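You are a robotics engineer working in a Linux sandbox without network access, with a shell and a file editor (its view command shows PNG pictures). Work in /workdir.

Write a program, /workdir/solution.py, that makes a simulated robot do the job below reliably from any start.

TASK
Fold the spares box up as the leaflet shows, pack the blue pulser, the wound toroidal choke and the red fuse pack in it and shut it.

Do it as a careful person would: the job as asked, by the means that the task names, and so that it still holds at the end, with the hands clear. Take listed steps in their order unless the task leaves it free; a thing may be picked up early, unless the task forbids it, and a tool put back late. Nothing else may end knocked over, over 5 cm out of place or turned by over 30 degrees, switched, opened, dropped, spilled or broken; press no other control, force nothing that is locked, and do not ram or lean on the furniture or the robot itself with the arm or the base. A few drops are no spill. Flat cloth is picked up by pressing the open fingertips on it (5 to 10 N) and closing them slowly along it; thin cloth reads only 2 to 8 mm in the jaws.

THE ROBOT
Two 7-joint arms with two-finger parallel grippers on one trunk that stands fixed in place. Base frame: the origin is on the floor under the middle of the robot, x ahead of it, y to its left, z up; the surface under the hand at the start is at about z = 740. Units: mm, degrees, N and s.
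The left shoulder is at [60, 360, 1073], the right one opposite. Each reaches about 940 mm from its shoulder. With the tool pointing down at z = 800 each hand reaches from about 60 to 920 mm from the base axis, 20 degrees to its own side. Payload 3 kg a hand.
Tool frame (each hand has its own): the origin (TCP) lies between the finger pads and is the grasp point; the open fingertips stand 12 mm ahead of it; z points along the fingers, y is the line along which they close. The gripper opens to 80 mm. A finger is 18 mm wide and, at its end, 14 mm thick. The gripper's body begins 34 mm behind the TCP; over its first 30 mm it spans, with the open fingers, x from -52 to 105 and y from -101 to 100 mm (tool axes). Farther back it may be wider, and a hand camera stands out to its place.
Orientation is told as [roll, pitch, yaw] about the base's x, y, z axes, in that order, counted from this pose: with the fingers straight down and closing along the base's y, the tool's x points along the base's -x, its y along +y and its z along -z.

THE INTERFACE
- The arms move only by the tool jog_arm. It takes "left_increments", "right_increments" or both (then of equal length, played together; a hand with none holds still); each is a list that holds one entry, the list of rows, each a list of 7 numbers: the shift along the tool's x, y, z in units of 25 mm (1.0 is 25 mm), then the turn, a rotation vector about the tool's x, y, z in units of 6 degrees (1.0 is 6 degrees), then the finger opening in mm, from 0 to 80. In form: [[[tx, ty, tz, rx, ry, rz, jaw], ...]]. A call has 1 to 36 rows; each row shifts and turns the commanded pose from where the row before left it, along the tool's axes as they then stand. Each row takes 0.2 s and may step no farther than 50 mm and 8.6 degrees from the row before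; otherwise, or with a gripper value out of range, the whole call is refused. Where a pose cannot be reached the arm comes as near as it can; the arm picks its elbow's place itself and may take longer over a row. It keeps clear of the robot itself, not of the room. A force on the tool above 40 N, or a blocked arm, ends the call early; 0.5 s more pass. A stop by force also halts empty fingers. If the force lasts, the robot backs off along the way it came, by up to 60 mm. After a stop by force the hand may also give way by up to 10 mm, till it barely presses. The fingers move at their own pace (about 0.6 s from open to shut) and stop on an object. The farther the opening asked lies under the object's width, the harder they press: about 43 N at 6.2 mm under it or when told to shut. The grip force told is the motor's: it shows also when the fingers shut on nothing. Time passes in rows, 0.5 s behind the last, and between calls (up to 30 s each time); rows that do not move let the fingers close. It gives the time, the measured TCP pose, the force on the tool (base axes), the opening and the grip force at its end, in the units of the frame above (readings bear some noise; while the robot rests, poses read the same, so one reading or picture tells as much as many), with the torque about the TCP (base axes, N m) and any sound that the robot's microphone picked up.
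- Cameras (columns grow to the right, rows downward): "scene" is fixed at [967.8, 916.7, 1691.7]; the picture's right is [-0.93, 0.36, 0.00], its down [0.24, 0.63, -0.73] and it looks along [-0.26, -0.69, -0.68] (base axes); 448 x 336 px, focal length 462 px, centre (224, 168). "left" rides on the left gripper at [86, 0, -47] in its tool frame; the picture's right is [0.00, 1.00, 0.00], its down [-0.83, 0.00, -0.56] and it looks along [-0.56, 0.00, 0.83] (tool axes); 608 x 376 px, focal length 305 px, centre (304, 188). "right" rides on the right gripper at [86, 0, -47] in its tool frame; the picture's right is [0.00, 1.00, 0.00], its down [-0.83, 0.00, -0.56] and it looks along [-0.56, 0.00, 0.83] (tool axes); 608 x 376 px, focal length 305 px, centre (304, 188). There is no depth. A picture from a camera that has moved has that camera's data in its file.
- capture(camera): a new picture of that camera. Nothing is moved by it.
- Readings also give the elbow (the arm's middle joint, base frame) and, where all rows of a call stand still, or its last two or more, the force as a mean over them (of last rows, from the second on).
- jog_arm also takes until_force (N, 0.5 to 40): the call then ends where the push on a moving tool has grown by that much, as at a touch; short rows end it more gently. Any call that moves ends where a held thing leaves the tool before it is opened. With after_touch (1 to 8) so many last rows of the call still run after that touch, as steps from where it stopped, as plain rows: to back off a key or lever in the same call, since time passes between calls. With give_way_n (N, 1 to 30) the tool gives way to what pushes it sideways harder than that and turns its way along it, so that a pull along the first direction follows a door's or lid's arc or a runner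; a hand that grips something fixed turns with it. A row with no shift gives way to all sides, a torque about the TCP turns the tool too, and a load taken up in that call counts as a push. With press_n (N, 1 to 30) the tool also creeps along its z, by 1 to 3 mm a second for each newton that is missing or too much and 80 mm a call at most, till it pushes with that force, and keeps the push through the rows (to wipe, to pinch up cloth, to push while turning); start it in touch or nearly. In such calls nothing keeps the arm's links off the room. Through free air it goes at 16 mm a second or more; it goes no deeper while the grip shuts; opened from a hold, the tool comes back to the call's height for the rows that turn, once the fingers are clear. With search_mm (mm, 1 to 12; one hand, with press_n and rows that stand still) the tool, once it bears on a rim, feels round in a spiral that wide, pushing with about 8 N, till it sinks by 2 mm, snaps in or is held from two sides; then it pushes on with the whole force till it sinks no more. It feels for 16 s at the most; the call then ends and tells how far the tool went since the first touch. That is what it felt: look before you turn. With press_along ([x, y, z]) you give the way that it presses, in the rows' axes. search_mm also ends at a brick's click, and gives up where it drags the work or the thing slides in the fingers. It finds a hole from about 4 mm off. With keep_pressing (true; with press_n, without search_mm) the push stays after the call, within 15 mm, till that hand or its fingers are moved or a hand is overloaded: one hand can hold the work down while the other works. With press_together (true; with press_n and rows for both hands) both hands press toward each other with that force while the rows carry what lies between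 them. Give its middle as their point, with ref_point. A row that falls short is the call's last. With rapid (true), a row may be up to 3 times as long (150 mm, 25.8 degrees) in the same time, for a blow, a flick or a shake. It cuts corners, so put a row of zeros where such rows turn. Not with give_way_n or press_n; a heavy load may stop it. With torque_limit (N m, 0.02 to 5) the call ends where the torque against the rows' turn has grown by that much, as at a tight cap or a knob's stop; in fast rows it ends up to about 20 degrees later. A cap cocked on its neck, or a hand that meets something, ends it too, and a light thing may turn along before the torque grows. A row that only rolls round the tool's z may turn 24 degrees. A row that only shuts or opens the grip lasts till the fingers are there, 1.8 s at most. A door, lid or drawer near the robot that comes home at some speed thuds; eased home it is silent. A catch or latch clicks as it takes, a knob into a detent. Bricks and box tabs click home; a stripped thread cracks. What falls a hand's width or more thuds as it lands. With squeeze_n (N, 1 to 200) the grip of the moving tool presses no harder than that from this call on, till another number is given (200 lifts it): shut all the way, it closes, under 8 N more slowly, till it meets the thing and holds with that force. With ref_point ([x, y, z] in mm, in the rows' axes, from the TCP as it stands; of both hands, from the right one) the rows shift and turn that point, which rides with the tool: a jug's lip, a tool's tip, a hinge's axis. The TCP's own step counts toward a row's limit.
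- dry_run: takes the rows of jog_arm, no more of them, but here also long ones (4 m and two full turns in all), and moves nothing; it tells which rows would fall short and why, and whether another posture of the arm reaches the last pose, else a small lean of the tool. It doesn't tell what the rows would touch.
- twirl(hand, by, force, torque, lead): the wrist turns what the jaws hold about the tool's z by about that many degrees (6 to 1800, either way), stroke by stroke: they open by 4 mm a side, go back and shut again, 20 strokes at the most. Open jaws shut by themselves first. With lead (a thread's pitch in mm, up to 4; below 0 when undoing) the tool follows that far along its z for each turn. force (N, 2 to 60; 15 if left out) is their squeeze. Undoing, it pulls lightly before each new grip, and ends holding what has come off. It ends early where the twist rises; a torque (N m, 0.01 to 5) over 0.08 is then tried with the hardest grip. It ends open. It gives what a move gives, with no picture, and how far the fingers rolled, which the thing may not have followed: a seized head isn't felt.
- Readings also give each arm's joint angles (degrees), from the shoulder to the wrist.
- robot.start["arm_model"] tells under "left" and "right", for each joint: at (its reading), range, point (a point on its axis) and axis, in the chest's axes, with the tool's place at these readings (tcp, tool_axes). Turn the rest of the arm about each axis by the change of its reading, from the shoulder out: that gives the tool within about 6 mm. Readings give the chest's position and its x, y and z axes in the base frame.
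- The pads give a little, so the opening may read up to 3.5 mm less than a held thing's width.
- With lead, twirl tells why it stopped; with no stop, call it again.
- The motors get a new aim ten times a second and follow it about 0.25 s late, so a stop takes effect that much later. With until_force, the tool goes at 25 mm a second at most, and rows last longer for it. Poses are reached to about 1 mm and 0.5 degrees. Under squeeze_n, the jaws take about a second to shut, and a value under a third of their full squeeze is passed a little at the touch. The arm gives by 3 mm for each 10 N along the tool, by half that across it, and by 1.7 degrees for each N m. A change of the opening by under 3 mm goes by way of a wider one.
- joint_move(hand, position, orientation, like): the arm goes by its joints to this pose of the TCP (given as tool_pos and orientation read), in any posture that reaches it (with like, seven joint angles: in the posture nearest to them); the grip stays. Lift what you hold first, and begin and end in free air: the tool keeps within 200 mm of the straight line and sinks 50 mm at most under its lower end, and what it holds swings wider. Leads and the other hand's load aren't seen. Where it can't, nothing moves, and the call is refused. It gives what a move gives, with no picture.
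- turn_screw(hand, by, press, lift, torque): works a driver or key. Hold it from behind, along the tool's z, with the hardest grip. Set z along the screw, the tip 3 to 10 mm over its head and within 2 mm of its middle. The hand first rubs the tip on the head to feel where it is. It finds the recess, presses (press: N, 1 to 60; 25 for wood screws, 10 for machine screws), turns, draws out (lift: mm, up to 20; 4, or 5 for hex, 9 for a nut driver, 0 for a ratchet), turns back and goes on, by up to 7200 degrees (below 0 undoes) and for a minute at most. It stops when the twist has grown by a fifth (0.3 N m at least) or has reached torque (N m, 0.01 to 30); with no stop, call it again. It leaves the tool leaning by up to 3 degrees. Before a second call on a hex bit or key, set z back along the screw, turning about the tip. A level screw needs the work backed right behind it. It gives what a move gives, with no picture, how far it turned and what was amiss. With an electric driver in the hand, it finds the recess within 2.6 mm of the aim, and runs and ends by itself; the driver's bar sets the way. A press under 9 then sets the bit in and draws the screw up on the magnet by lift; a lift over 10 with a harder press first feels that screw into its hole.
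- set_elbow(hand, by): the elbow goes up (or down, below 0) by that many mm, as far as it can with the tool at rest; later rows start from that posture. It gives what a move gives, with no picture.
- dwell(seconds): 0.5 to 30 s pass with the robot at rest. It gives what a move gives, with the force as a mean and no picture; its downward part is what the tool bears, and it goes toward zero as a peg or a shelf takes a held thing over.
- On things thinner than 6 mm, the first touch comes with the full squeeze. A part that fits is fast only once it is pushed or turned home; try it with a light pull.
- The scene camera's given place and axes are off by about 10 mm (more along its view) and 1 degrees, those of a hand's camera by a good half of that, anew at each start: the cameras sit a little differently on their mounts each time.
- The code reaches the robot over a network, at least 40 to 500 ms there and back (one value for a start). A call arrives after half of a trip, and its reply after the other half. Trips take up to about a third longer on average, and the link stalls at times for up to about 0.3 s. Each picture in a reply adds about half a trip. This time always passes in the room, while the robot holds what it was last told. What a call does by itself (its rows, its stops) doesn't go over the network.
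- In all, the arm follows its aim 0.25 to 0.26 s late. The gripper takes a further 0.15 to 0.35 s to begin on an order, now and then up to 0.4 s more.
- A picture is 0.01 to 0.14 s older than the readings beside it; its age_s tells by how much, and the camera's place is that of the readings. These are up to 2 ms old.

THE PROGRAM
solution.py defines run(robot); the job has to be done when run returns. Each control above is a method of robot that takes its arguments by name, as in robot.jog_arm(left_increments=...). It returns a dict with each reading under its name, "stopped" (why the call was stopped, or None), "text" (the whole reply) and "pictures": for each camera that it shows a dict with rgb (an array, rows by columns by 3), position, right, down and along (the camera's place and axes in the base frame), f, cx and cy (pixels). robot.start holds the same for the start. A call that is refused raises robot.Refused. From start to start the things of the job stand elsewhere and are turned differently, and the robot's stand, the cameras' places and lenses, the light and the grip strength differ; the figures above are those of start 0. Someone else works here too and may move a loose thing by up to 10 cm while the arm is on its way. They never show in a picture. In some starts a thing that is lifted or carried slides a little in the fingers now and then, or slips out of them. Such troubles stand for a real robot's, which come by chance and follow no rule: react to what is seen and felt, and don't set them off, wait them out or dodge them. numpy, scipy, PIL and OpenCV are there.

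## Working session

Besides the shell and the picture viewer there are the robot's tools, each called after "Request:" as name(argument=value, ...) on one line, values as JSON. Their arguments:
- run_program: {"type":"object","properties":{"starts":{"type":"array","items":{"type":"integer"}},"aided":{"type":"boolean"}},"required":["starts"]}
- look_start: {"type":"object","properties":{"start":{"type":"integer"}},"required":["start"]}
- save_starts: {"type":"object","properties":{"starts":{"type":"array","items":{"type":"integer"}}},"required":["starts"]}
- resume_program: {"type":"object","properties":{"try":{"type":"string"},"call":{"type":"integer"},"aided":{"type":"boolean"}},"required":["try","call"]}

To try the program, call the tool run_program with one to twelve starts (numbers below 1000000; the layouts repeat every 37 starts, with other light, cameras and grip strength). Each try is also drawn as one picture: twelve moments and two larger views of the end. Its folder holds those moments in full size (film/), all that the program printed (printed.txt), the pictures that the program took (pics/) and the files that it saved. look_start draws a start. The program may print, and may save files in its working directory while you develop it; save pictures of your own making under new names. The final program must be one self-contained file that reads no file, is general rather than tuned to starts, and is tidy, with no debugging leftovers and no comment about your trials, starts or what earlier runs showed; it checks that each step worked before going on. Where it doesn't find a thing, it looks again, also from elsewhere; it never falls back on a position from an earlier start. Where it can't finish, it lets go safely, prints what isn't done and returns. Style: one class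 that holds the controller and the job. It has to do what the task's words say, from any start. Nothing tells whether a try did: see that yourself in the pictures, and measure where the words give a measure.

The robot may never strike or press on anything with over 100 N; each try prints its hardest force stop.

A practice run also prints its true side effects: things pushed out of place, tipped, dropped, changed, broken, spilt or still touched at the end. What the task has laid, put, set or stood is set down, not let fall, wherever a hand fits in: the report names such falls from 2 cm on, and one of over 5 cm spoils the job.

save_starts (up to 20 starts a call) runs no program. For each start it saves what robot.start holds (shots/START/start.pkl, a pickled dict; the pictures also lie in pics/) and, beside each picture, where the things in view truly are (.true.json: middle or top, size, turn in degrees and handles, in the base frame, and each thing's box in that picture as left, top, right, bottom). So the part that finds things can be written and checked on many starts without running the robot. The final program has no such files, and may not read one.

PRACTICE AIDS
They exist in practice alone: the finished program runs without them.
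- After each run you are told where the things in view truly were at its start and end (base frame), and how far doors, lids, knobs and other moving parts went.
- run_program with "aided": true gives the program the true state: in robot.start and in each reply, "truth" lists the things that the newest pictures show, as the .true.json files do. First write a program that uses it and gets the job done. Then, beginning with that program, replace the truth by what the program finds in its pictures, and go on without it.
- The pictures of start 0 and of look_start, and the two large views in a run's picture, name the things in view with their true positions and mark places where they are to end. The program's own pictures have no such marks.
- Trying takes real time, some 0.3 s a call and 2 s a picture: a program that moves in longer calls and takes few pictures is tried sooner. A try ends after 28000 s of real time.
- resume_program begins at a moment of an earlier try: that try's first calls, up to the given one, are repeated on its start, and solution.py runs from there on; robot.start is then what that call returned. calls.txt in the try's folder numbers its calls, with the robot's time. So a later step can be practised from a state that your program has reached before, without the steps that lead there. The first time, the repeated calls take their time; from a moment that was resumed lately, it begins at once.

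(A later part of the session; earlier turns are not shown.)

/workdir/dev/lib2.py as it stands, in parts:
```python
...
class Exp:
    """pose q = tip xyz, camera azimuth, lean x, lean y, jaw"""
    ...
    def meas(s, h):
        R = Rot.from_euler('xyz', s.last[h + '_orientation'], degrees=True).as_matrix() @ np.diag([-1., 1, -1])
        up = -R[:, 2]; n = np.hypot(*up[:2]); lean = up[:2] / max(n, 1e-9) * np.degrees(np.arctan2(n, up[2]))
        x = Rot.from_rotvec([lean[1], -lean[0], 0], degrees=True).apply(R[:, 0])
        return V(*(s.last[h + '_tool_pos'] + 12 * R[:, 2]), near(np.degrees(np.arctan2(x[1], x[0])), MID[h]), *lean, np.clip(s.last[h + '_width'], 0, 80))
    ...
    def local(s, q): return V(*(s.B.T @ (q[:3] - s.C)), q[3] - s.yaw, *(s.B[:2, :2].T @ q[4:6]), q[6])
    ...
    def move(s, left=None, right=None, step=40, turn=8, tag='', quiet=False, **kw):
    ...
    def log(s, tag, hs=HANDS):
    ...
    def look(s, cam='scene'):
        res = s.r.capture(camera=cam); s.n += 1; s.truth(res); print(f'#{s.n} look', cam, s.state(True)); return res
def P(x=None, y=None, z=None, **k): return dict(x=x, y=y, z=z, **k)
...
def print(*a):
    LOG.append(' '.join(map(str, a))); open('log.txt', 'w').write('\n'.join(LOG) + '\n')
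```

```bash
cd /workdir && dev/L
```

```text
#3 t9 L[-143.7 -0. 0.4] F[1 -1 1] w50 R[25. -0.6 4.6] F[3 -5 13] w50 | box=[0 1 1]-90t0
#4 t13 L[-129.4 0.5 26.] F[-11 1 3] w50 | box=[2 2 1]-90t0 LS=31
#5 t14 L[-143.7 -0. 22.8] F[0 0 0] w50 | LS=10
#7 t18 L[-108.7 -0.1 38.1] F[-6 0 5] w50 | box=[2 2 1]-91t0 LS=67
#8 t20 L[-143. -0.4 23.9] F[0 0 0] w50 | LS=32
#11 t26 L[-24.5 1. 4.6] F[-3 -3 14] w50 R[143.3 0.2 0.3] F[2 -1 6] w50 | 
#12 t29 R[129.6 -0.2 27.3] F[15 0 5] w50 | box=[-1 3 1]-91t0 RS=33
#13 t30 R[143.8 -0.3 23.3] F[0 1 0] w50 | box=[0 4 1]-91t0 RS=12
#15 t35 R[109. 0.2 34.2] F[6 -1 4] w50 | RS=69
#16 t36 R[143. -0.3 22.] F[0 0 0] w50 | LS=31 RS=33
#19 t43 L[-60.2 30.9 30.6] F[-5 -1 3] w30 R[61.2 -30. 30.4] F[4 0 1] w30 | box=[0 1 1]-92t0 LS=136 RS=134 LF=-1 LB=-1
#20 t49 L[-52.9 31.7 23.1] F[-13 0 4] w30 R[53.8 -29.2 22.4] F[11 -1 7] w30 | box=[0 2 1]-93t0 LS=149 RS=149 LF=-30 RF=-28 LB=-30 RB=-29
#21 t52 L[-123.1 29.5 93.1] F[0 1 0] w30 R[126. -29.7 88.6] F[0 1 -1] w30 | box=[-3 -1 1]-93t0 LS=76 RS=86 LF=-12 RF=-11 LB=-12 RB=-12
#24 t62 L[-89.8 -103. 10.8] F[0 -1 1] w32 R[23.9 115.5 5.2] F[2 -6 18] w70 | box=[0 1 1]-93t0
#25 t63 L[-37.1 -112.6 12.9] F[-1 -1 1] w32 | box=[0 1 2]-93t0 LS=86 LF=46
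#26 t65 L[-17.8 -85.8 22.7] F[0 -1 0] w32 | LF=89
#27 t70 L[-19.8 -57.9 21.9] F[1 -1 0] w32 | LS=85 LF=130
#28 t72 L[-38.6 -113. 72.1] F[0 -1 0] w32 | LS=80 LF=74
#31 t84 L[-23.7 117.5 5.3] F[-3 -5 12] w70 R[89.8 -102.9 11.7] F[0 -1 0] w32 | box=[0 0 2]-93t0
#32 t86 R[40.6 -112.1 10.1] F[0 0 0] w32 | RF=45
#33 t87 R[19.6 -86.1 19.4] F[0 -1 0] w32 | RS=85 RF=89
#34 t93 R[19.6 -59.4 19.8] F[0 0 0] w32 | box=[0 1 2]-93t0 RF=128
#35 t95 R[39. -113.6 70.] F[0 0 1] w32 | RF=73
#38 t101 L[-90.3 104.1 11.4] F[0 1 1] w32 R[23.8 -113.5 5.2] F[2 -1 19] w70 | box=[0 0 2]-93t0 RS=80 WT=1
#39 t103 L[-40. 114.2 12.1] F[-1 0 -1] w32 | LS=85 LB=44
#40 t104 L[-19.1 86. 19.1] F[-1 0 0] w32 | LS=83 LB=90 BW=-1
#41 t110 L[-30.9 44. 17.9] F[0 -1 0] w32 | LS=80 LB=152 BW=0
#42 t112 L[-38.2 115.3 70.4] F[1 0 -1] w32 | LS=79 LB=87
#45 t124 L[-24.5 -113.4 5.1] F[-4 -1 17] w70 R[90.3 104. 11.1] F[0 0 0] w32 | 
#46 t125 R[40.2 113.4 10.4] F[1 1 0] w32 | RS=86 RB=44
#47 t127 R[18.8 85.6 19.2] F[0 1 1] w32 | RS=84 RB=91 BW=-1
#48 t132 R[31.6 43.9 19.9] F[0 0 0] w32 | RS=80 RB=154 BW=0
#49 t134 R[37.9 112.7 70.1] F[0 0 -1] w32 | RB=88
#53 t148 L[-42.8 120. 5.6] F[-5 -4 15] w40 R[0.1 -193.3 0.8] F[0 0 1] w12 | 
#54 t150 R[-0.1 -185.1 0.7] F[1 -10 0] w12 | box=[1 4 2]-93t0 WT=0
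#55 t152 R[-0.3 -161.2 41.5] F[0 -6 3] w12 | box=[1 5 2]-92t0 WT=29 IW=31
#56 t154 R[0.3 -195.8 52.5] F[1 0 0] w12 | box=[1 4 2]-92t0 WT=10 IW=12 LID=1
#57 t156 R[0.5 -185.4 2.5] F[1 0 0] w12 | 
#58 t158 R[0.1 -148.1 40.9] F[1 -4 2] w12 | box=[0 4 2]-93t0 FW=3 WT=40 IW=34
#59 t162 R[-1.2 -106. 23.7] F[-1 0 3] w12 | LF=86 RF=86 FW=0 WT=118 IW=30
#60 t166 R[0.4 -132.9 75.] F[1 -1 2] w50 | LF=74 RF=73 FW=1 WT=63 IW=15 LID=0
#61 t170 R[-0.3 -130. 23.1] F[-1 -3 2] w3 | box=[1 -1 2]-93t0 FW=0 WT=72 IW=19
#62 t171 R[-0.1 -120.4 53.5] F[3 -13 2] w3 | box=[1 1 9]-93t5 FW=14 WT=74 IW=4 BW=5
#63 t175 R[0.4 -77.1 70.9] F[-2 -3 1] w3 | box=[1 1 2]-92t0 LS=76 LF=88 RF=88 FW=84 WT=26 IW=-10 BW=0
#64 t177 R[0.4 -173.2 106.1] F[-1 0 0] w30 | box=[1 1 2]-93t0 LF=74 RF=73 FW=44 WT=48 IW=0
#65 t179 R[-1.2 -136.9 52.6] F[0 -1 0] w30 | FW=45 WT=55
#66 t181 R[-0.2 -89.7 59.6] F[0 -2 0] w30 | box=[1 1 3]-93t1 LF=93 RF=94 FW=78 WT=68 IW=2 BW=1
#67 t182 R[-0.3 -72. 50.1] F[5 -18 21] w29 | box=[1 1 1]-93t0 LS=82 LF=115 RF=116 FW=94 WT=69 IW=4 BW=0
#68 look left box=[1 1 1]-93t0 LS=82 RS=80 LF=116 RF=116 LB=87 RB=88 FW=93 WT=70 IW=4
#69 t184 R[-0.6 -69.6 50.2] F[1 0 4] w28 | box=[0 4 1]-93t0 LS=86 LF=99 RF=100 FW=86 WT=80 IW=7 // stopped in row 2 (right hand): t
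#70 t186 R[0.4 -66.4 34.9] F[0 3 5] w31 | box=[0 4 2]-93t0 LS=90 LF=89 RF=89 FW=87 WT=92 IW=35
#71 t187 R[0.6 -65.7 26.4] F[-1 2 4] w31 | box=[0 3 2]-93t0 RS=90 LF=90 RF=90 FW=88 WT=98 IW=43
#72 look left box=[0 3 2]-93t0 LS=90 RS=90 LF=90 RF=90 LB=87 RB=88 FW=88 WT=98 IW=43
#73 t189 R[0.4 -68.2 22.5] F[-1 4 2] w24 | FW=89 IW=57
#74 t190 R[0.2 -69.6 21.5] F[1 7 5] w20 | box=[0 2 1]-93t0 WT=97 IW=62
#75 t191 R[-0.2 -71.3 21.8] F[0 12 5] w19 | box=[0 0 2]-93t0 WT=91 IW=70 LID=1
#76 look left box=[0 0 2]-93t0 LS=90 RS=90 LF=90 RF=90 LB=87 RB=88 FW=89 WT=91 IW=70 LID=1
#77 t193 R[-0.2 -71.9 21.9] F[2 11 13] w18 | box=[0 0 1]-93t0 WT=90 IW=72
#78 t196 R[-0.1 -71.7 23.1] F[-1 3 0] w21 | box=[0 0 2]-93t0 FW=88 WT=86 IW=74
#79 t198 R[2.4 -86.6 69.] F[-1 0 0] w20 | box=[-1 -2 2]-94t0 LS=86 LF=83 RF=83 FW=48 WT=60 IW=41
#80 look left box=[-1 -2 2]-94t0 LS=86 RS=90 LF=83 RF=83 LB=87 RB=88 FW=48 WT=60 IW=41 LID=1
```

```bash
cd /workdir && ls && cat dev/lib2.py && cat dev/st.py && cat dev/e11.py && cat dev/e13.py
```

```text
dev
pics
runs
shots
solution.py
start0
import numpy as np, cv2, re
from scipy.spatial.transform import Rotation as Rot
np.set_printoptions(precision=1, suppress=True, linewidth=200)
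HANDS = ('left', 'right')
MID = {'left': 97., 'right': 263.}
def rz(a): return Rot.from_euler('z', a, degrees=True).as_matrix()
def V(*a): return np.array(a, float)
def axes(q):
    return Rot.from_rotvec([-q[5], q[4], 0], degrees=True).as_matrix() @ rz(q[3]) @ np.diag([1., -1, -1])
def near(a, mid): return (a - mid + 180) % 360 - 180 + mid
SHORT = {'left side': 'LS', 'right side': 'RS', 'left front ear': 'LF', 'right front ear': 'RF', 'left back ear': 'LB', 'right back ear': 'RB', 'front wall': 'FW', 'wall top': 'WT', 'inner wall': 'IW', 'back wall': 'BW', 'lid': 'LID', 'left lid wing': 'LW', 'right lid wing': 'RW', 'lid flap': 'FL'}
class Exp:
    """pose q = tip xyz, camera azimuth, lean x, lean y, jaw"""
    def __init__(s, robot, C=None, yaw=None):
        s.r = robot; s.last = robot.start; s.n = 0; s.strict = True; s.seen = {}; s.T = {}
        s.q = {h: s.meas(h) for h in HANDS}
        s.truth()
        if C is None: s.frame()
        else: s.C = V(*C, 740); s.yaw = yaw; s.B = rz(yaw)
    def meas(s, h):
        R = Rot.from_euler('xyz', s.last[h + '_orientation'], degrees=True).as_matrix() @ np.diag([-1., 1, -1])
        up = -R[:, 2]; n = np.hypot(*up[:2]); lean = up[:2] / max(n, 1e-9) * np.degrees(np.arctan2(n, up[2]))
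        x = Rot.from_rotvec([lean[1], -lean[0], 0], degrees=True).apply(R[:, 0])
        return V(*(s.last[h + '_tool_pos'] + 12 * R[:, 2]), near(np.degrees(np.arctan2(x[1], x[0])), MID[h]), *lean, np.clip(s.last[h + '_width'], 0, 80))
    def truth(s, res=None):
        s.T.update({t['name'].replace('spares box ', ''): t for t in (res or s.last).get('truth', [])}); return s.T
    def ang(s, k): return s.T[{v: a for a, v in SHORT.items()}[k]]['now']
    def frame(s):
        b = s.T['spares box']; s.C = V(*b['centre'][:2], 740); s.yaw = b['yaw']; s.B = rz(s.yaw)
    def local(s, q): return V(*(s.B.T @ (q[:3] - s.C)), q[3] - s.yaw, *(s.B[:2, :2].T @ q[4:6]), q[6])
    def world(s, h, q): return V(*(s.B @ q[:3] + s.C), near(q[3] + s.yaw, MID[h]), *(s.B[:2, :2] @ q[4:6]), q[6])
    def path(s, h, wps, step, turn):
        q = s.q[h]; out = []
        for w in wps:
            l = s.local(q)
            for i, k in enumerate(('x', 'y', 'z', 'az', 'lx', 'ly', 'j')):
                if w.get(k) is not None: l[i] = w[k]
            if w.get('pad') is not None:
                y = axes(l)[:, 1]; l[:3] -= y * np.sign(y[:2] @ w['pad']) * l[6] / 2
            t = s.world(h, l)
            n = max(w.get('n', 1), int(np.ceil(max(np.linalg.norm((t - q)[:3]) / step, np.linalg.norm((t - q)[3:6]) / turn) - 1e-6)))
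            for i in range(1, n + 1):
                a = q + (t - q) * i / n
                if not w.get('slowjaw'): a[6] = t[6]
                out.append(a)
            q = t
        return out
    def move(s, left=None, right=None, step=40, turn=8, tag='', quiet=False, **kw):
        Ps = {h: s.path(h, w, step, turn) for h, w in (('left', left), ('right', right)) if w}
        n = max(len(v) for v in Ps.values())
        for h in Ps: Ps[h] += [Ps[h][-1]] * (n - len(Ps[h]))
        stops = 0; shown = list(Ps)
        while Ps and len(next(iter(Ps.values()))):
            args = {}; before = dict(s.q)
            for h in Ps:
                rows = []
                for q in Ps[h][:36]:
                    R, Q = axes(s.q[h]), axes(q)
                    d = q[:3] - 12 * Q[:, 2] - s.q[h][:3] + 12 * R[:, 2]
                    rows.append([*map(float, R.T @ d / 25), *map(float, Rot.from_matrix(R.T @ Q).as_rotvec(degrees=True) / 6), float(q[6])])
                    s.q[h] = q
                args[h + '_increments'] = [rows]
            s.last = s.r.jog_arm(**args, **kw); s.n += 1; s.truth(); st = s.last['stopped']
            if not quiet or st or 'reach' in s.last['text']: s.log(tag, shown)
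            if 'out of reach' in s.last['text']:
                for h in HANDS:
                    if h + ' hand out of reach' in s.last['text']: s.q[h] = V(*s.meas(h)[:6], s.q[h][6])
                if s.strict: raise SystemExit
                break
            if st:
                for h in (HANDS if 'measured one' in st else Ps): s.q[h] = V(*s.meas(h)[:6], s.q[h][6])
                if 'until_force' in kw: break
                stops += 1; m = re.search(r'row (\d+)', st)
                if stops > 2: raise SystemExit
                k = int(m.group(1)) if m else len(rows)
                rest = {h: ([before[h]] + Ps[h])[max(0, k - 2):] for h in Ps}; n = len(next(iter(rest.values())))
                for h in HANDS: rest.setdefault(h, [before[h]] * n)
                Ps = {h: [s.q[h] + (rest[h][0] - s.q[h]) * i / 4 for i in (1, 2, 3)] + rest[h] for h in HANDS}
            else: Ps = {h: Ps[h][36:] for h in Ps}
        return s.last
    def F(s, h): return s.B.T @ s.last[h + '_force']
    def state(s, full=False):
        T = s.T; b = T.get('spares box'); now = {}
        if b: now['box'] = f"{(s.B.T @ (np.array(b['centre']) - s.C)).round().astype(int)}{b['yaw']:.0f}t{b['tilt']:.0f}"
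        now.update({v: f"{T[k]['now'] + 0:.0f}".replace('-0', '0') for k, v in SHORT.items() if k in T})
        out = ' '.join(f'{k}={v}' for k, v in now.items() if v != ('0' if full else s.seen.get(k, '0'))); s.seen = now
        return out
    def log(s, tag, hs=HANDS):
        L = s.last; t = f"#{s.n} {tag} t{L['time_s']:.0f}"
        for h in hs:
            m = s.local(s.meas(h))
            t += f" {h[0].upper()}{m[:3]} F{s.F(h).round().astype(int)} w{L[h + '_width']:.0f}"
        t += ' | ' + s.state()
        for l in L['text'].split('\n'):
            if not l.startswith(('time_s', 'left_', 'right_', 'chest', 'left joints', 'right joints', 'stops so')): t += " // " + (l[:14] + " touch" if "as much as was asked" in l else l[:32] if 'passed its limit' in l else l[:170])
        print(t)
    def look(s, cam='scene'):
        res = s.r.capture(camera=cam); s.n += 1; s.truth(res); print(f'#{s.n} look', cam, s.state(True)); return res
def P(x=None, y=None, z=None, **k): return dict(x=x, y=y, z=z, **k)
def cosd(a): return np.cos(np.radians(a))
def sind(a): return np.sin(np.radians(a))
LOG = []
def print(*a):
    LOG.append(' '.join(map(str, a))); open('log.txt', 'w').write('\n'.join(LOG) + '\n')
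H = {-1: 'left', 1: 'right'}; OTHER = {'left': 'right', 'right': 'left'}
def leftmost(c, p, q):
    a, b = (c.C + c.B @ V(*u, 0) for u in (p, q))
    return 'left' if np.arctan2(a[1], a[0]) > np.arctan2(b[1], b[0]) else 'right'
def station(c, z=90, **to):
    """both hands to new places, passing each other at a distance if they turn"""
    T = {h: c.path(h, [dict(to[h], z=z)], 40, 8)[-1] for h in HANDS}
    W = {h: [P(z=max(z, c.q[h][2] - 740), n=3)] for h in HANDS}
    if max(abs(T[h][3] - c.q[h][3]) for h in HANDS) > 20:
        mid = (T['left'] + T['right'])[:3] / 2; u = V(-mid[1], mid[0], 0); u /= np.linalg.norm(u)
        n = int(max(max(abs(T[h][3] - c.q[h][3]) / 8, np.linalg.norm((T[h] - c.q[h])[:3]) / 35) for h in HANDS)) + 1
        for h, s in (('left', 1), ('right', -1)):
            for q, m in ((c.q[h], 5), (T[h], n)):
                q = q.copy(); q[:3] += u * s * max(0, 140 - s * (q[:3] - mid) @ u); l = c.local(q)
                W[h].append(P(l[0], l[1], max(z, l[2]), az=l[3], lx=0, ly=0, n=m))
    c.move(**{h: W[h] + [dict(to[h], z=z, n=5)] for h in HANDS}, quiet=True)
    trim(c); c.move(**{h: [dict(to[h], z=z)] for h in HANDS}, quiet=True)
def trim(c, k=.4):
    for h in HANDS: c.q[h][:6] += k * (c.meas(h) - c.q[h])[:6]
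def ground(c, h):
    for i in range(4):
        z = c.meas(h)[2] - 740; f = c.F(h)[2]
        if z < 1.4 and f < 7: break
        c.q[h][2] += z - 1.2 if z >= 1.4 else -min(1.5, f / 10)
        c.move(**{h: [P(z=.5, n=max(1, int(z * 1.5)))]}, tag='ground')
PRESS = [P(z=10, n=3), P(z=5, n=3), P(z=-2, n=4)]
def sides(c):
    def mv(s, w, **k): return c.move(**{H[s]: w}, **k)
    r = 48.3
    for s in (-1, 1):
        station(c, 60, **{H[-s]: P(-s * 25, 0, az=90 + 90 * s, lx=-s * 10, ly=0, j=50), H[s]: P(s * 143, 0, az=90 - 90 * s, lx=0, ly=0, j=50)})
        c.move(**{H[-s]: PRESS, H[s]: [P(z=8, n=3), P(z=3, n=3), P(z=0, n=4)]})
        ground(c, H[s])
        def arc(a, d, h=0): return P(s * (90.5 + (r - d) * cosd(a)), 0, .3 + max(0, (r - d) * sind(a) - h))
        for k in range(3):
            if k == 0: mv(s, [dict(arc(0, 6), n=6), P(n=2)] + [arc(a, 6) for a in (3, 10, 20, 30, 38)])
            else: mv(s, [P(x=s * 137, n=2)] + [arc(a, 4, 7) for a in (12, 20, 30, 40, 50, 60, 70)] + [P(n=2)])
            ok = k and s * c.F(H[s])[0] > 1.5
            mv(s, [P(s * 143, 0, 24, n=3)])
            if ok: break
            mv(s, [P(z=6, n=2), P(z=2.5, n=2)], quiet=True)
    station(c, 60, left=P(-142, 30, lx=0, j=30), right=P(142, -30, lx=0, j=30))
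    c.frame()
    def both(pts, **k): c.move(**{H[s]: [P(s * x, -s * 30, z, lx=s * t, j=30, n=n) for x, z, t, n in pts] for s in (-1, 1)}, **k)
    both([(140, 10, 0, 3), (127, 12, 5, 2), (112, 24, 10, 2), (95, 30, 15, 2), (75, 34, 15, 3), (60, 31, 15, 3)])
    both([(52, 24, 15, 3), (49, 20, 15, 3), (49, 20, 15, 22)])
    both([(57, 35, 15, 2), (80, 42, 15, 2), (110, 45, 10, 2), (125, 90, 0, 3)])
def ear(c, sx, sy):
    w = 32
    def at(a, z, **k):
        o = 1.5 + 7 * abs(cosd(a)) + 9 * abs(sind(a))
        return P(sx * (81.5 - 40 * sind(a) + o * cosd(a) - 7 - w / 2), sy * (75.7 + 40 * cosd(a) + o * sind(a)), z, j=w, **k)
    h = leftmost(c, (sx * 70, sy * 100), (-sx * 25, -sy * 165))
    c.frame()
    station(c, 70, **{h: at(-32, 70, az=sy * 90, lx=0, ly=sy * 12), OTHER[h]: P(-sx * 25, -sy * 115, az=-sy * 90, lx=0, ly=-sy * 15, j=70)})
    c.frame()
    mv = lambda ws, **k: c.move(**{h: ws}, **k)
    c.move(**{h: [at(-32, 11, n=6)], OTHER[h]: PRESS})
    mv([at(a, 11) for a in (-15, 0, 15, 30, 45)])
    mv([at(a, z) for a, z in ((60, 14), (75, 18), (90, 20))])
    top = 132 if sy < 0 else 156
    mv([at(a, 20) for a in np.linspace(102, top, 5)] + [P(n=20)])
    mv([at(a, 24) for a in np.linspace(top - 15, 45, 5)] + [P(z=70, n=2)])
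def front(c):
    h = 'right'; s = 1
    mv = lambda ws, **k: c.move(**{h: ws}, **k)
    c.frame()
    station(c, 70, **{h: P(0, -194, az=-90, lx=0, ly=0, j=12), OTHER[h]: P(-s * 45, 118, az=90, lx=0, ly=20, j=40)})
    c.r.set_elbow(hand='left', by=-60); c.n += 1
    c.move(**{OTHER[h]: PRESS, h: [P(z=8, n=3), P(z=3, n=3), P(z=0.5, n=4)]})
    ground(c, h)
    def arc(a, d, up=0, **k): return P(0, -136.2 - (52 - d) * cosd(a), .5 + max(0, (52 - d) * sind(a) - up), **k)
    mv([arc(0, 6, n=6), P(n=2), arc(3, 6)])
    mv([arc(a, 6) for a in (10, 20, 30, 40, 50, 60)])
    mv([arc(60, -8, n=2), P(y=-196, n=3)])
    mv([P(z=8, n=3), P(z=2.5, n=2), P(y=-186, n=2)])
    mv([arc(a, 4, 8) for a in (15, 25, 35, 45, 55, 65, 75)])
    mv([P(0, -130, 36, n=2), P(0, -115, 30, n=2), P(0, -108, 21, n=2), P(n=8)])
    mv([P(0, -120, 40, n=2), P(0, -150, 60, n=2), P(0, -135, 75, n=2), P(az=0, j=50)])
def carry(c):
    h = 'right'; s = 1
    mv = lambda ws, **k: c.move(**{h: ws}, **k)
    c.frame()
    mv([P(0, -133, 22, n=4), P(y=-131, j=0, n=5)])
    def at(a): return P(0, -79.1 - 50 * cosd(a) + 20 * sind(a / 9), 22 + 49 * sind(a), ly=a / 9)
    mv([at(a) for a in (10, 20, 30, 40)])
    mv([at(a) for a in (50, 60, 70, 80, 88)] + [P(n=10)])
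    mv([P(y=-105, j=70, ly=0, n=4), P(y=-115, z=105, ly=-10, n=2), P(y=-175, ly=-20, j=30, n=3)])
def roll(c):
    h = 'right'; s = 1
    mv = lambda ws, **k: c.move(**{h: ws}, **k)
    def pin(y, z, ly=-20, j=30, n=2):
        o = j / 2 + 14
        return P(0, y - o * cosd(ly), z + o * sind(ly), ly=ly, j=j, n=n)
    mv([pin(-145, 60, n=3), pin(-111, 62, n=3)])
    mv([pin(-90, 69), pin(-62, 68, n=3)])
    mv([pin(-45, 58), pin(-40, 50)])
    c.look(OTHER[h])
    def tr(y, z, ly, j, n=2): return P(0, y, z, ly=ly, j=j, pad=(0, -1), n=n)
    mv([tr(-81, 30, -12, 30)])
    mv([tr(-81, 25, -5, 30)])
    c.look(OTHER[h])
    mv([tr(-81, 22, 0, 24, 3)])
    mv([tr(-81, 20, 0, 16, 3)])
    mv([tr(-81, 20, 0, 8, 3)])
    c.look(OTHER[h])
    mv([tr(-81, 16, 0, 8, 3)])
    mv([P(j=20, n=4)])
    mv([P(y=-85, z=70, ly=-12, n=3)])
    c.look(OTHER[h])
def run(robot):
    c = Exp(robot, (505.3, -14.2), -90.4)
    sides(c)
    for sx, sy in ((-1, -1), (1, -1), (-1, 1), (1, 1)): ear(c, sx, sy)
    front(c); carry(c); roll(c)
def run(robot):
    c = Exp(robot); front(c); carry(c); roll(c)
```

```bash
cd /workdir && cat dev/L dev/sheet.py dev/tools.py; ls -d */ ; ls tries 2>/dev/null | tail -5; dev/L | tail -30
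```

```text
#!/bin/bash
d=$(ls -d /workdir/runs/* | tail -1); cat $(find $d -name log.txt) | sed 's/  */ /g; s/\[ /[/g; s/ \]/]/g'
import sys,glob,os
from PIL import Image, ImageDraw
run=sorted(glob.glob('/workdir/runs/'+(sys.argv[1] if sys.argv[1]!='last' else '')+'*'))[-1]
fs=[f for f in sorted(glob.glob(run+'/pics/*.png')) if not os.path.basename(f).startswith('000')]
sel=sys.argv[2] if len(sys.argv)>2 else ':'
cols=int(sys.argv[3]) if len(sys.argv)>3 else 3
sc=float(sys.argv[4]) if len(sys.argv)>4 else 1
print(run,len(fs))
idx=list(range(len(fs)))
idx=[idx[int(i)] for i in sel.split(',')] if ':' not in sel else eval(f'idx[{sel}]')
w,h=int(608*sc),int(376*sc)
W=Image.new('RGB',(w*min(cols,len(idx)),h*((len(idx)+cols-1)//cols)))
for i,k in enumerate(idx):
    f=fs[k]; im=Image.open(f).convert('RGB')
    if 'scene' in f and len(sys.argv)>5:
        x,y,ww=map(int,sys.argv[5].split(',')); im=im.crop((x,y,x+ww,y+ww*376//608))
    im=im.resize((int(im.width*h/im.height),h),Image.LANCZOS)
    ImageDraw.Draw(im).text((3,3),f'{k} '+os.path.basename(f),fill=(255,0,255))
    W.paste(im,(w*(i%cols),h*(i//cols)))
W.save('/workdir/pics/a.png')
import numpy as np, cv2, json, os, pickle
from PIL import Image
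def load(path):
    d=json.load(open(path.replace('.png','.json'))); d['rgb']=np.array(Image.open(path).convert('RGB')); return d
def proj(pic,P):
    d=np.asarray(P,float)-np.array(pic['position'])
    z=d@np.array(pic['along'])
    return np.stack([pic['cx']+pic['f']*(d@np.array(pic['right']))/z, pic['cy']+pic['f']*(d@np.array(pic['down']))/z],-1)
def truths(s):
    T={}
    for c in ['scene','left','right']:
        for t in json.load(open(f'/workdir/shots/{s}/pics/000_{c}.true.json'))['things']: T[t['name'].replace('spares box ','')]=t
    return T
STARTS=[s for s in range(200) if os.path.exists(f'/workdir/shots/{s}/start.pkl')]
dev/
pics/
runs/
shots/
start0/
#48 t132 R[31.6 43.9 19.9] F[0 0 0] w32 | RS=80 RB=154 BW=0
#49 t134 R[37.9 112.7 70.1] F[0 0 -1] w32 | RB=88
#53 t148 L[-42.8 120. 5.6] F[-5 -4 15] w40 R[0.1 -193.3 0.8] F[0 0 1] w12 | 
#54 t150 R[-0.1 -185.1 0.7] F[1 -10 0] w12 | box=[1 4 2]-93t0 WT=0
#55 t152 R[-0.3 -161.2 41.5] F[0 -6 3] w12 | box=[1 5 2]-92t0 WT=29 IW=31
#56 t154 R[0.3 -195.8 52.5] F[1 0 0] w12 | box=[1 4 2]-92t0 WT=10 IW=12 LID=1
#57 t156 R[0.5 -185.4 2.5] F[1 0 0] w12 | 
#58 t158 R[0.1 -148.1 40.9] F[1 -4 2] w12 | box=[0 4 2]-93t0 FW=3 WT=40 IW=34
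#59 t162 R[-1.2 -106. 23.7] F[-1 0 3] w12 | LF=86 RF=86 FW=0 WT=118 IW=30
#60 t166 R[0.4 -132.9 75.] F[1 -1 2] w50 | LF=74 RF=73 FW=1 WT=63 IW=15 LID=0
#61 t170 R[-0.3 -130. 23.1] F[-1 -3 2] w3 | box=[1 -1 2]-93t0 FW=0 WT=72 IW=19
#62 t171 R[-0.1 -120.4 53.5] F[3 -13 2] w3 | box=[1 1 9]-93t5 FW=14 WT=74 IW=4 BW=5
#63 t175 R[0.4 -77.1 70.9] F[-2 -3 1] w3 | box=[1 1 2]-92t0 LS=76 LF=88 RF=88 FW=84 WT=26 IW=-10 BW=0
#64 t177 R[0.4 -173.2 106.1] F[-1 0 0] w30 | box=[1 1 2]-93t0 LF=74 RF=73 FW=44 WT=48 IW=0
#65 t179 R[-1.2 -136.9 52.6] F[0 -1 0] w30 | FW=45 WT=55
#66 t181 R[-0.2 -89.7 59.6] F[0 -2 0] w30 | box=[1 1 3]-93t1 LF=93 RF=94 FW=78 WT=68 IW=2 BW=1
#67 t182 R[-0.3 -72. 50.1] F[5 -18 21] w29 | box=[1 1 1]-93t0 LS=82 LF=115 RF=116 FW=94 WT=69 IW=4 BW=0
#68 look left box=[1 1 1]-93t0 LS=82 RS=80 LF=116 RF=116 LB=87 RB=88 FW=93 WT=70 IW=4
#69 t184 R[-0.6 -69.6 50.2] F[1 0 4] w28 | box=[0 4 1]-93t0 LS=86 LF=99 RF=100 FW=86 WT=80 IW=7 // stopped in row 2 (right hand): t
#70 t186 R[0.4 -66.4 34.9] F[0 3 5] w31 | box=[0 4 2]-93t0 LS=90 LF=89 RF=89 FW=87 WT=92 IW=35
#71 t187 R[0.6 -65.7 26.4] F[-1 2 4] w31 | box=[0 3 2]-93t0 RS=90 LF=90 RF=90 FW=88 WT=98 IW=43
#72 look left box=[0 3 2]-93t0 LS=90 RS=90 LF=90 RF=90 LB=87 RB=88 FW=88 WT=98 IW=43
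#73 t189 R[0.4 -68.2 22.5] F[-1 4 2] w24 | FW=89 IW=57
#74 t190 R[0.2 -69.6 21.5] F[1 7 5] w20 | box=[0 2 1]-93t0 WT=97 IW=62
#75 t191 R[-0.2 -71.3 21.8] F[0 12 5] w19 | box=[0 0 2]-93t0 WT=91 IW=70 LID=1
#76 look left box=[0 0 2]-93t0 LS=90 RS=90 LF=90 RF=90 LB=87 RB=88 FW=89 WT=91 IW=70 LID=1
#77 t193 R[-0.2 -71.9 21.9] F[2 11 13] w18 | box=[0 0 1]-93t0 WT=90 IW=72
#78 t196 R[-0.1 -71.7 23.1] F[-1 3 0] w21 | box=[0 0 2]-93t0 FW=88 WT=86 IW=74
#79 t198 R[2.4 -86.6 69.] F[-1 0 0] w20 | box=[-1 -2 2]-94t0 LS=86 LF=83 RF=83 FW=48 WT=60 IW=41
#80 look left box=[-1 -2 2]-94t0 LS=86 RS=90 LF=83 RF=83 LB=87 RB=88 FW=48 WT=60 IW=41 LID=1
```

```bash
cd /workdir && python3 dev/sheet.py last : 2 1.0; ls runs/031_start4 runs/031_start4/film; ls pics
```

```text
/workdir/runs/031_start4 4
runs/031_start4:
calls.txt
film
film.png
log.txt
pics
printed.txt
solution.py

runs/031_start4/film:
00_0s.png
01_13s.png
02_32s.png
03_49s.png
04_63s.png
05_86s.png
06_98s.png
07_120s.png
08_134s.png
09_150s.png
10_181s.png
11_198s.png
a.png
all.png
s0_left.png
s0_right.png
s0_scene.png
```

View /workdir/pics/a.png

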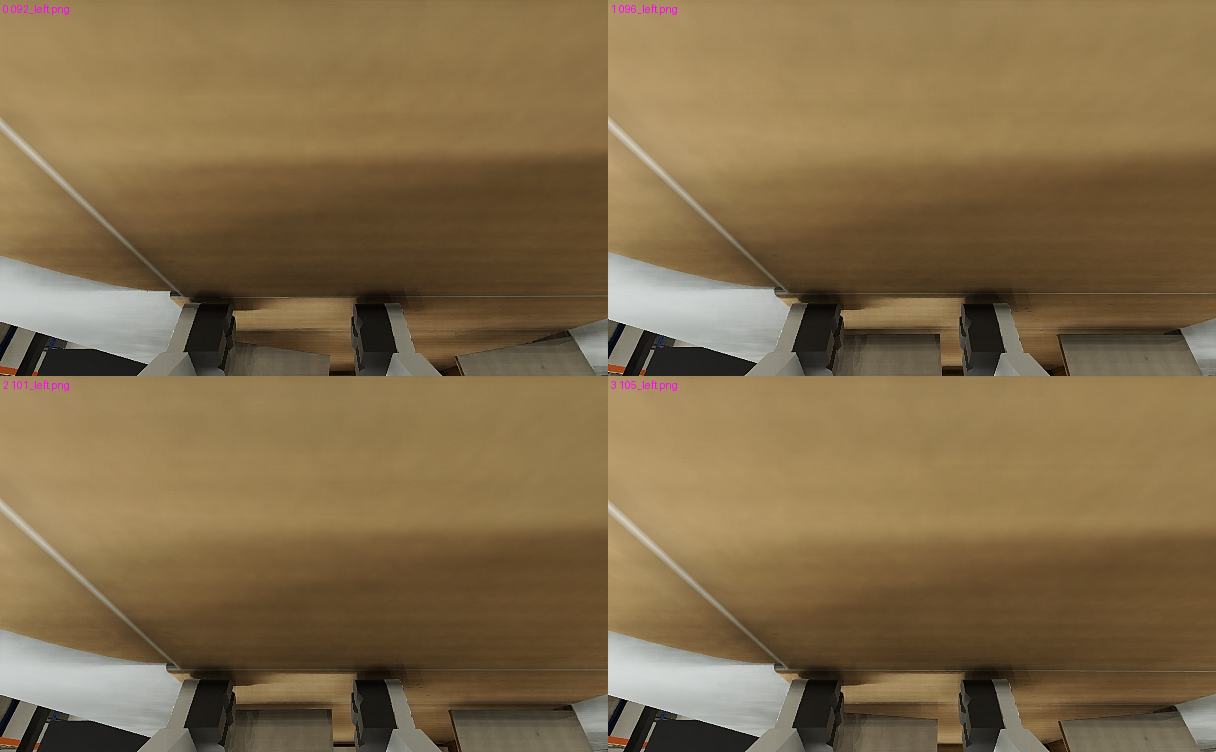

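```bash
cd /workdir && cat > dev/e14.py <<'E'
def run(robot):
    c = Exp(robot)
    h = 'right'
    mv = lambda ws, **k: c.move(**{h: ws}, **k)
    c.log('start')
    print(c.last['right_finger_force'], c.local(c.meas('right')))
    mv([P(j=0, n=5)]); print(c.last['right_finger_force'])
    mv([P(y=-74, j=0, n=3)]); print(c.last['right_finger_force'])
    mv([P(y=-76, j=0, n=3)]); print(c.last['right_finger_force'])
    mv([P(y=-76, z=24, j=0, n=3)]); print(c.last['right_finger_force'])
    c.move(left=[P(z=30, n=3)])
    mv([P(j=0, n=3)]); print(c.last['right_finger_force'])
    mv([P(j=25, n=5)])
    mv([P(z=70, n=3)])
    c.move(left=[P(0, 150, 150, ly=0, n=3)], right=[P(y=-150, z=150)])
    c.look('left')
E
cat dev/lib2.py dev/st.py dev/e14.py > solution.py
```

```text
(no output)
```

Request:
resume_program(try="031_start4", call=75, aided=true)

```text
start 4: the program ran to its end; ended at 206 s after 10 calls; force stops 1, the hardest at 48 N; side effects: kitbox front is still touched; kitbox inner is still touched; picture: runs/032_start4/film.png
truly, at the start (base frame, mm): spares box middle [505.0, -14.0, 741.0], turned -90.0 degrees; blue pulser middle [556.0, -195.0, 750.0], turned -71.0 degrees; spares box inside top [507.0, -14.0, 743.0], turned -90.0 degrees; wound toroidal choke middle [652.0, -195.0, 750.0], turned 15.0 degrees; red fuse pack middle [365.0, -227.0, 750.0], turned -136.0 degrees; leaflet middle [515.0, -393.0, 873.0], turned 176.0 degrees; spares box left side middle [506.0, 92.0, 741.0], turned to 0.0 degrees (shut 90.0, open 0.0); spares box front wall middle [402.0, -13.0, 741.0], turned to -0.0 degrees (shut 90.0, open 0.0); spares box left front ear middle [401.0, 92.0, 741.0], turned to -0.0 degrees (shut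 90.0, open 0.0); spares box wall top middle [375.0, -13.0, 741.0], turned to -0.0 degrees (shut 90.0, open 0.0); spares box back wall middle [609.0, -15.0, 741.0], turned to -0.0 degrees (shut 90.0, open 0.0); spares box left back ear middle [609.0, 91.0, 741.0], turned to 0.0 degrees (shut 90.0, open 0.0); spares box inner wall middle [348.0, -13.0, 741.0], turned to 0.0 degrees (shut 90.0, open 0.0); spares box right side middle [505.0, -120.0, 741.0], turned to 0.0 degrees (shut 90.0, open 0.0); spares box right front ear middle [400.0, -119.0, 741.0], turned to -0.0 degrees (shut 90.0, open 0.0); spares box right back ear middle [607.0, -120.0, 741.0], turned to 0.0 degrees (shut 90.0, open 0.0)
truly, at the end (base frame, mm): spares box middle [414.0, -6.0, 837.0], turned -93.0 degrees; blue pulser middle [556.0, -195.0, 750.0], turned -71.0 degrees; spares box inside top [416.0, -7.0, 838.0], turned -93.0 degrees; wound toroidal choke middle [652.0, -195.0, 750.0], turned 15.0 degrees; red fuse pack middle [365.0, -227.0, 750.0], turned -136.0 degrees; spares box wall top middle [356.0, -4.0, 911.0], turned to 69.4 degrees (shut 90.0, open 0.0); spares box inner wall middle [368.0, -4.0, 889.0], turned to 72.6 degrees (shut 90.0, open 0.0); spares box front wall middle [346.0, -3.0, 887.0], turned to 85.7 degrees (shut 90.0, open 0.0); spares box right front ear middle [348.0, -56.0, 886.0], turned to 89.3 degrees (shut 90.0, open 0.0); spares box right side middle [418.0, -88.0, 860.0], turned to 89.6 degrees (shut 90.0, open 0.0); spares box left side middle [426.0, 75.0, 860.0], turned to 89.6 degrees (shut 90.0, open 0.0); spares box lid middle [605.0, -16.0, 774.0], turned to 2.0 degrees (shut 90.0, open 0.0); spares box lid flap middle [694.0, -20.0, 747.0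], turned to 0.1 degrees (shut 90.0, open 0.0); spares box right back ear middle [491.0, -65.0, 833.0], turned to 87.8 degrees (shut 90.0, open 0.0); spares box left back ear middle [497.0, 44.0, 833.0], turned to 86.9 degrees (shut 90.0, open 0.0); spares box left lid wing middle [612.0, 79.0, 773.0], turned to 0.2 degrees (shut 90.0, open 0.0)
truly, parts that move: spares box left side turns from 90 (shut) to 0 (open) degrees: 0 at the start, 0 to 149.1 on the way, 89.6 at the end; spares box front wall turns from 90 (shut) to 0 (open) degrees: -0 at the start, -0.1 to 93.6 on the way, 85.7 at the end; spares box left front ear turns from 90 (shut) to 0 (open) degrees: -0 at the start, -29.9 to 129.7 on the way, 89.3 at the end; spares box wall top turns from 90 (shut) to 0 (open) degrees: -0 at the start, -0 to 118 on the way, 69.4 at the end; spares box back wall turns from 90 (shut) to 0 (open) degrees: -0 at the start, -1.2 to 5.2 on the way, 1.5 at the end; spares box left back ear turns from 90 (shut) to 0 (open) degrees: 0 at the start, -30.4 to 152.1 on the way, 86.9 at the end; spares box inner wall turns from 90 (shut) to 0 (open) degrees: 0 at the start, -9.6 to 110.2 on the way, 72.6 at the end; spares box right side turns from 90 (shut) to 0 (open) degrees: 0 at the start, 0 to 148.7 on the way, 89.6 at the end
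```

```bash
cd /workdir && dev/L
```

```text
#0 start t191 L[-42.4 116.3 5.9] F[-1 -2 21] w40 R[-0.2 -71.6 21.7] F[-1 13 5] w18 | box=[0 0 2]-93t0 RS=90 LF=90 RF=90 LB=87 RB=88 FW=89 WT=91 IW=70 LID=1
25.2 [-0.2 -71.6 21.7 359.8 -0. -1.3 18.5]
#1 t193 R[-0.2 -71.8 21.7] F[0 11 4] w18 | WT=90 IW=71
24.4
#2 t194 R[-0.7 -73.3 21.9] F[0 14 2] w18 | box=[-1 -1 2]-93t0 WT=89 IW=73
24.0
#3 t196 R[0.3 -75.2 22.1] F[-3 17 0] w17 | box=[0 -3 2]-93t0 WT=85 IW=79
20.7
#4 t198 R[0.4 -79. 23.9] F[1 10 3] w9 | FW=90 WT=70 IW=110 BW=-1
26.7
#5 t199 L[-44.7 114. 21.] F[0 0 0] w40 | box=[0 -5 2]-93t0 WT=71
#6 t200 R[-0.4 -81.3 23.9] F[0 1 6] w9 | 
26.5
#7 t203 R[-0.3 -80.9 24.2] F[1 0 1] w26 | box=[0 -11 2]-93t0 LS=90 LF=89 RF=89 FW=87 WT=72 IW=81 BW=0 LID=0
#8 t204 R[1. -81. 67.8] F[0 0 -1] w26 | box=[1 -16 34]-93t8 WT=71 IW=77 BW=2 LID=2
#9 t206 L[-2.8 149.9 141.9] F[0 1 0] w40 R[-0.2 -154.6 148.5] F[0 1 0] w26 | box=[-1 -98 97]-93t20 FW=86 WT=69 IW=73
#10 look left box=[-1 -98 97]-93t20 LS=90 RS=90 LF=89 RF=89 LB=87 RB=88 FW=86 WT=69 IW=73 BW=2 LID=2
```

```bash
cd /workdir && cut -c1-100 runs/032_start4/calls.txt | tail -14; cat > dev/e14.py <<'E'
def run(robot):
    c = Exp(robot)
    h = 'right'
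    mv = lambda ws, **k: c.move(**{h: ws}, **k)
    mv([P(y=-76, j=0, n=6)])
    mv([P(y=-78, z=25, j=0, n=3)])
    mv([P(z=22, n=3)])
    mv([P(z=19, n=3)])
    mv([P(z=16, n=3)])
    mv([P(j=40, n=5)])
    mv([P(z=70, n=3)])
    c.move(left=[P(z=60, n=3), P(0, 100, 150, ly=0, n=3)], right=[P(y=-150, z=150)])
    c.look('left')
E
cat dev/lib2.py dev/st.py dev/e14.py > solution.py
```

```text
72 187.2 s capture
73 188.6 s jog_arm
74 190.0 s jog_arm
75 191.3 s jog_arm
76 193.0 s jog_arm
77 194.4 s jog_arm
78 195.7 s jog_arm
79 197.7 s jog_arm
80 199.0 s jog_arm
81 200.3 s jog_arm
82 202.8 s jog_arm
83 204.2 s jog_arm
84 205.7 s jog_arm
85 205.9 s capture
```

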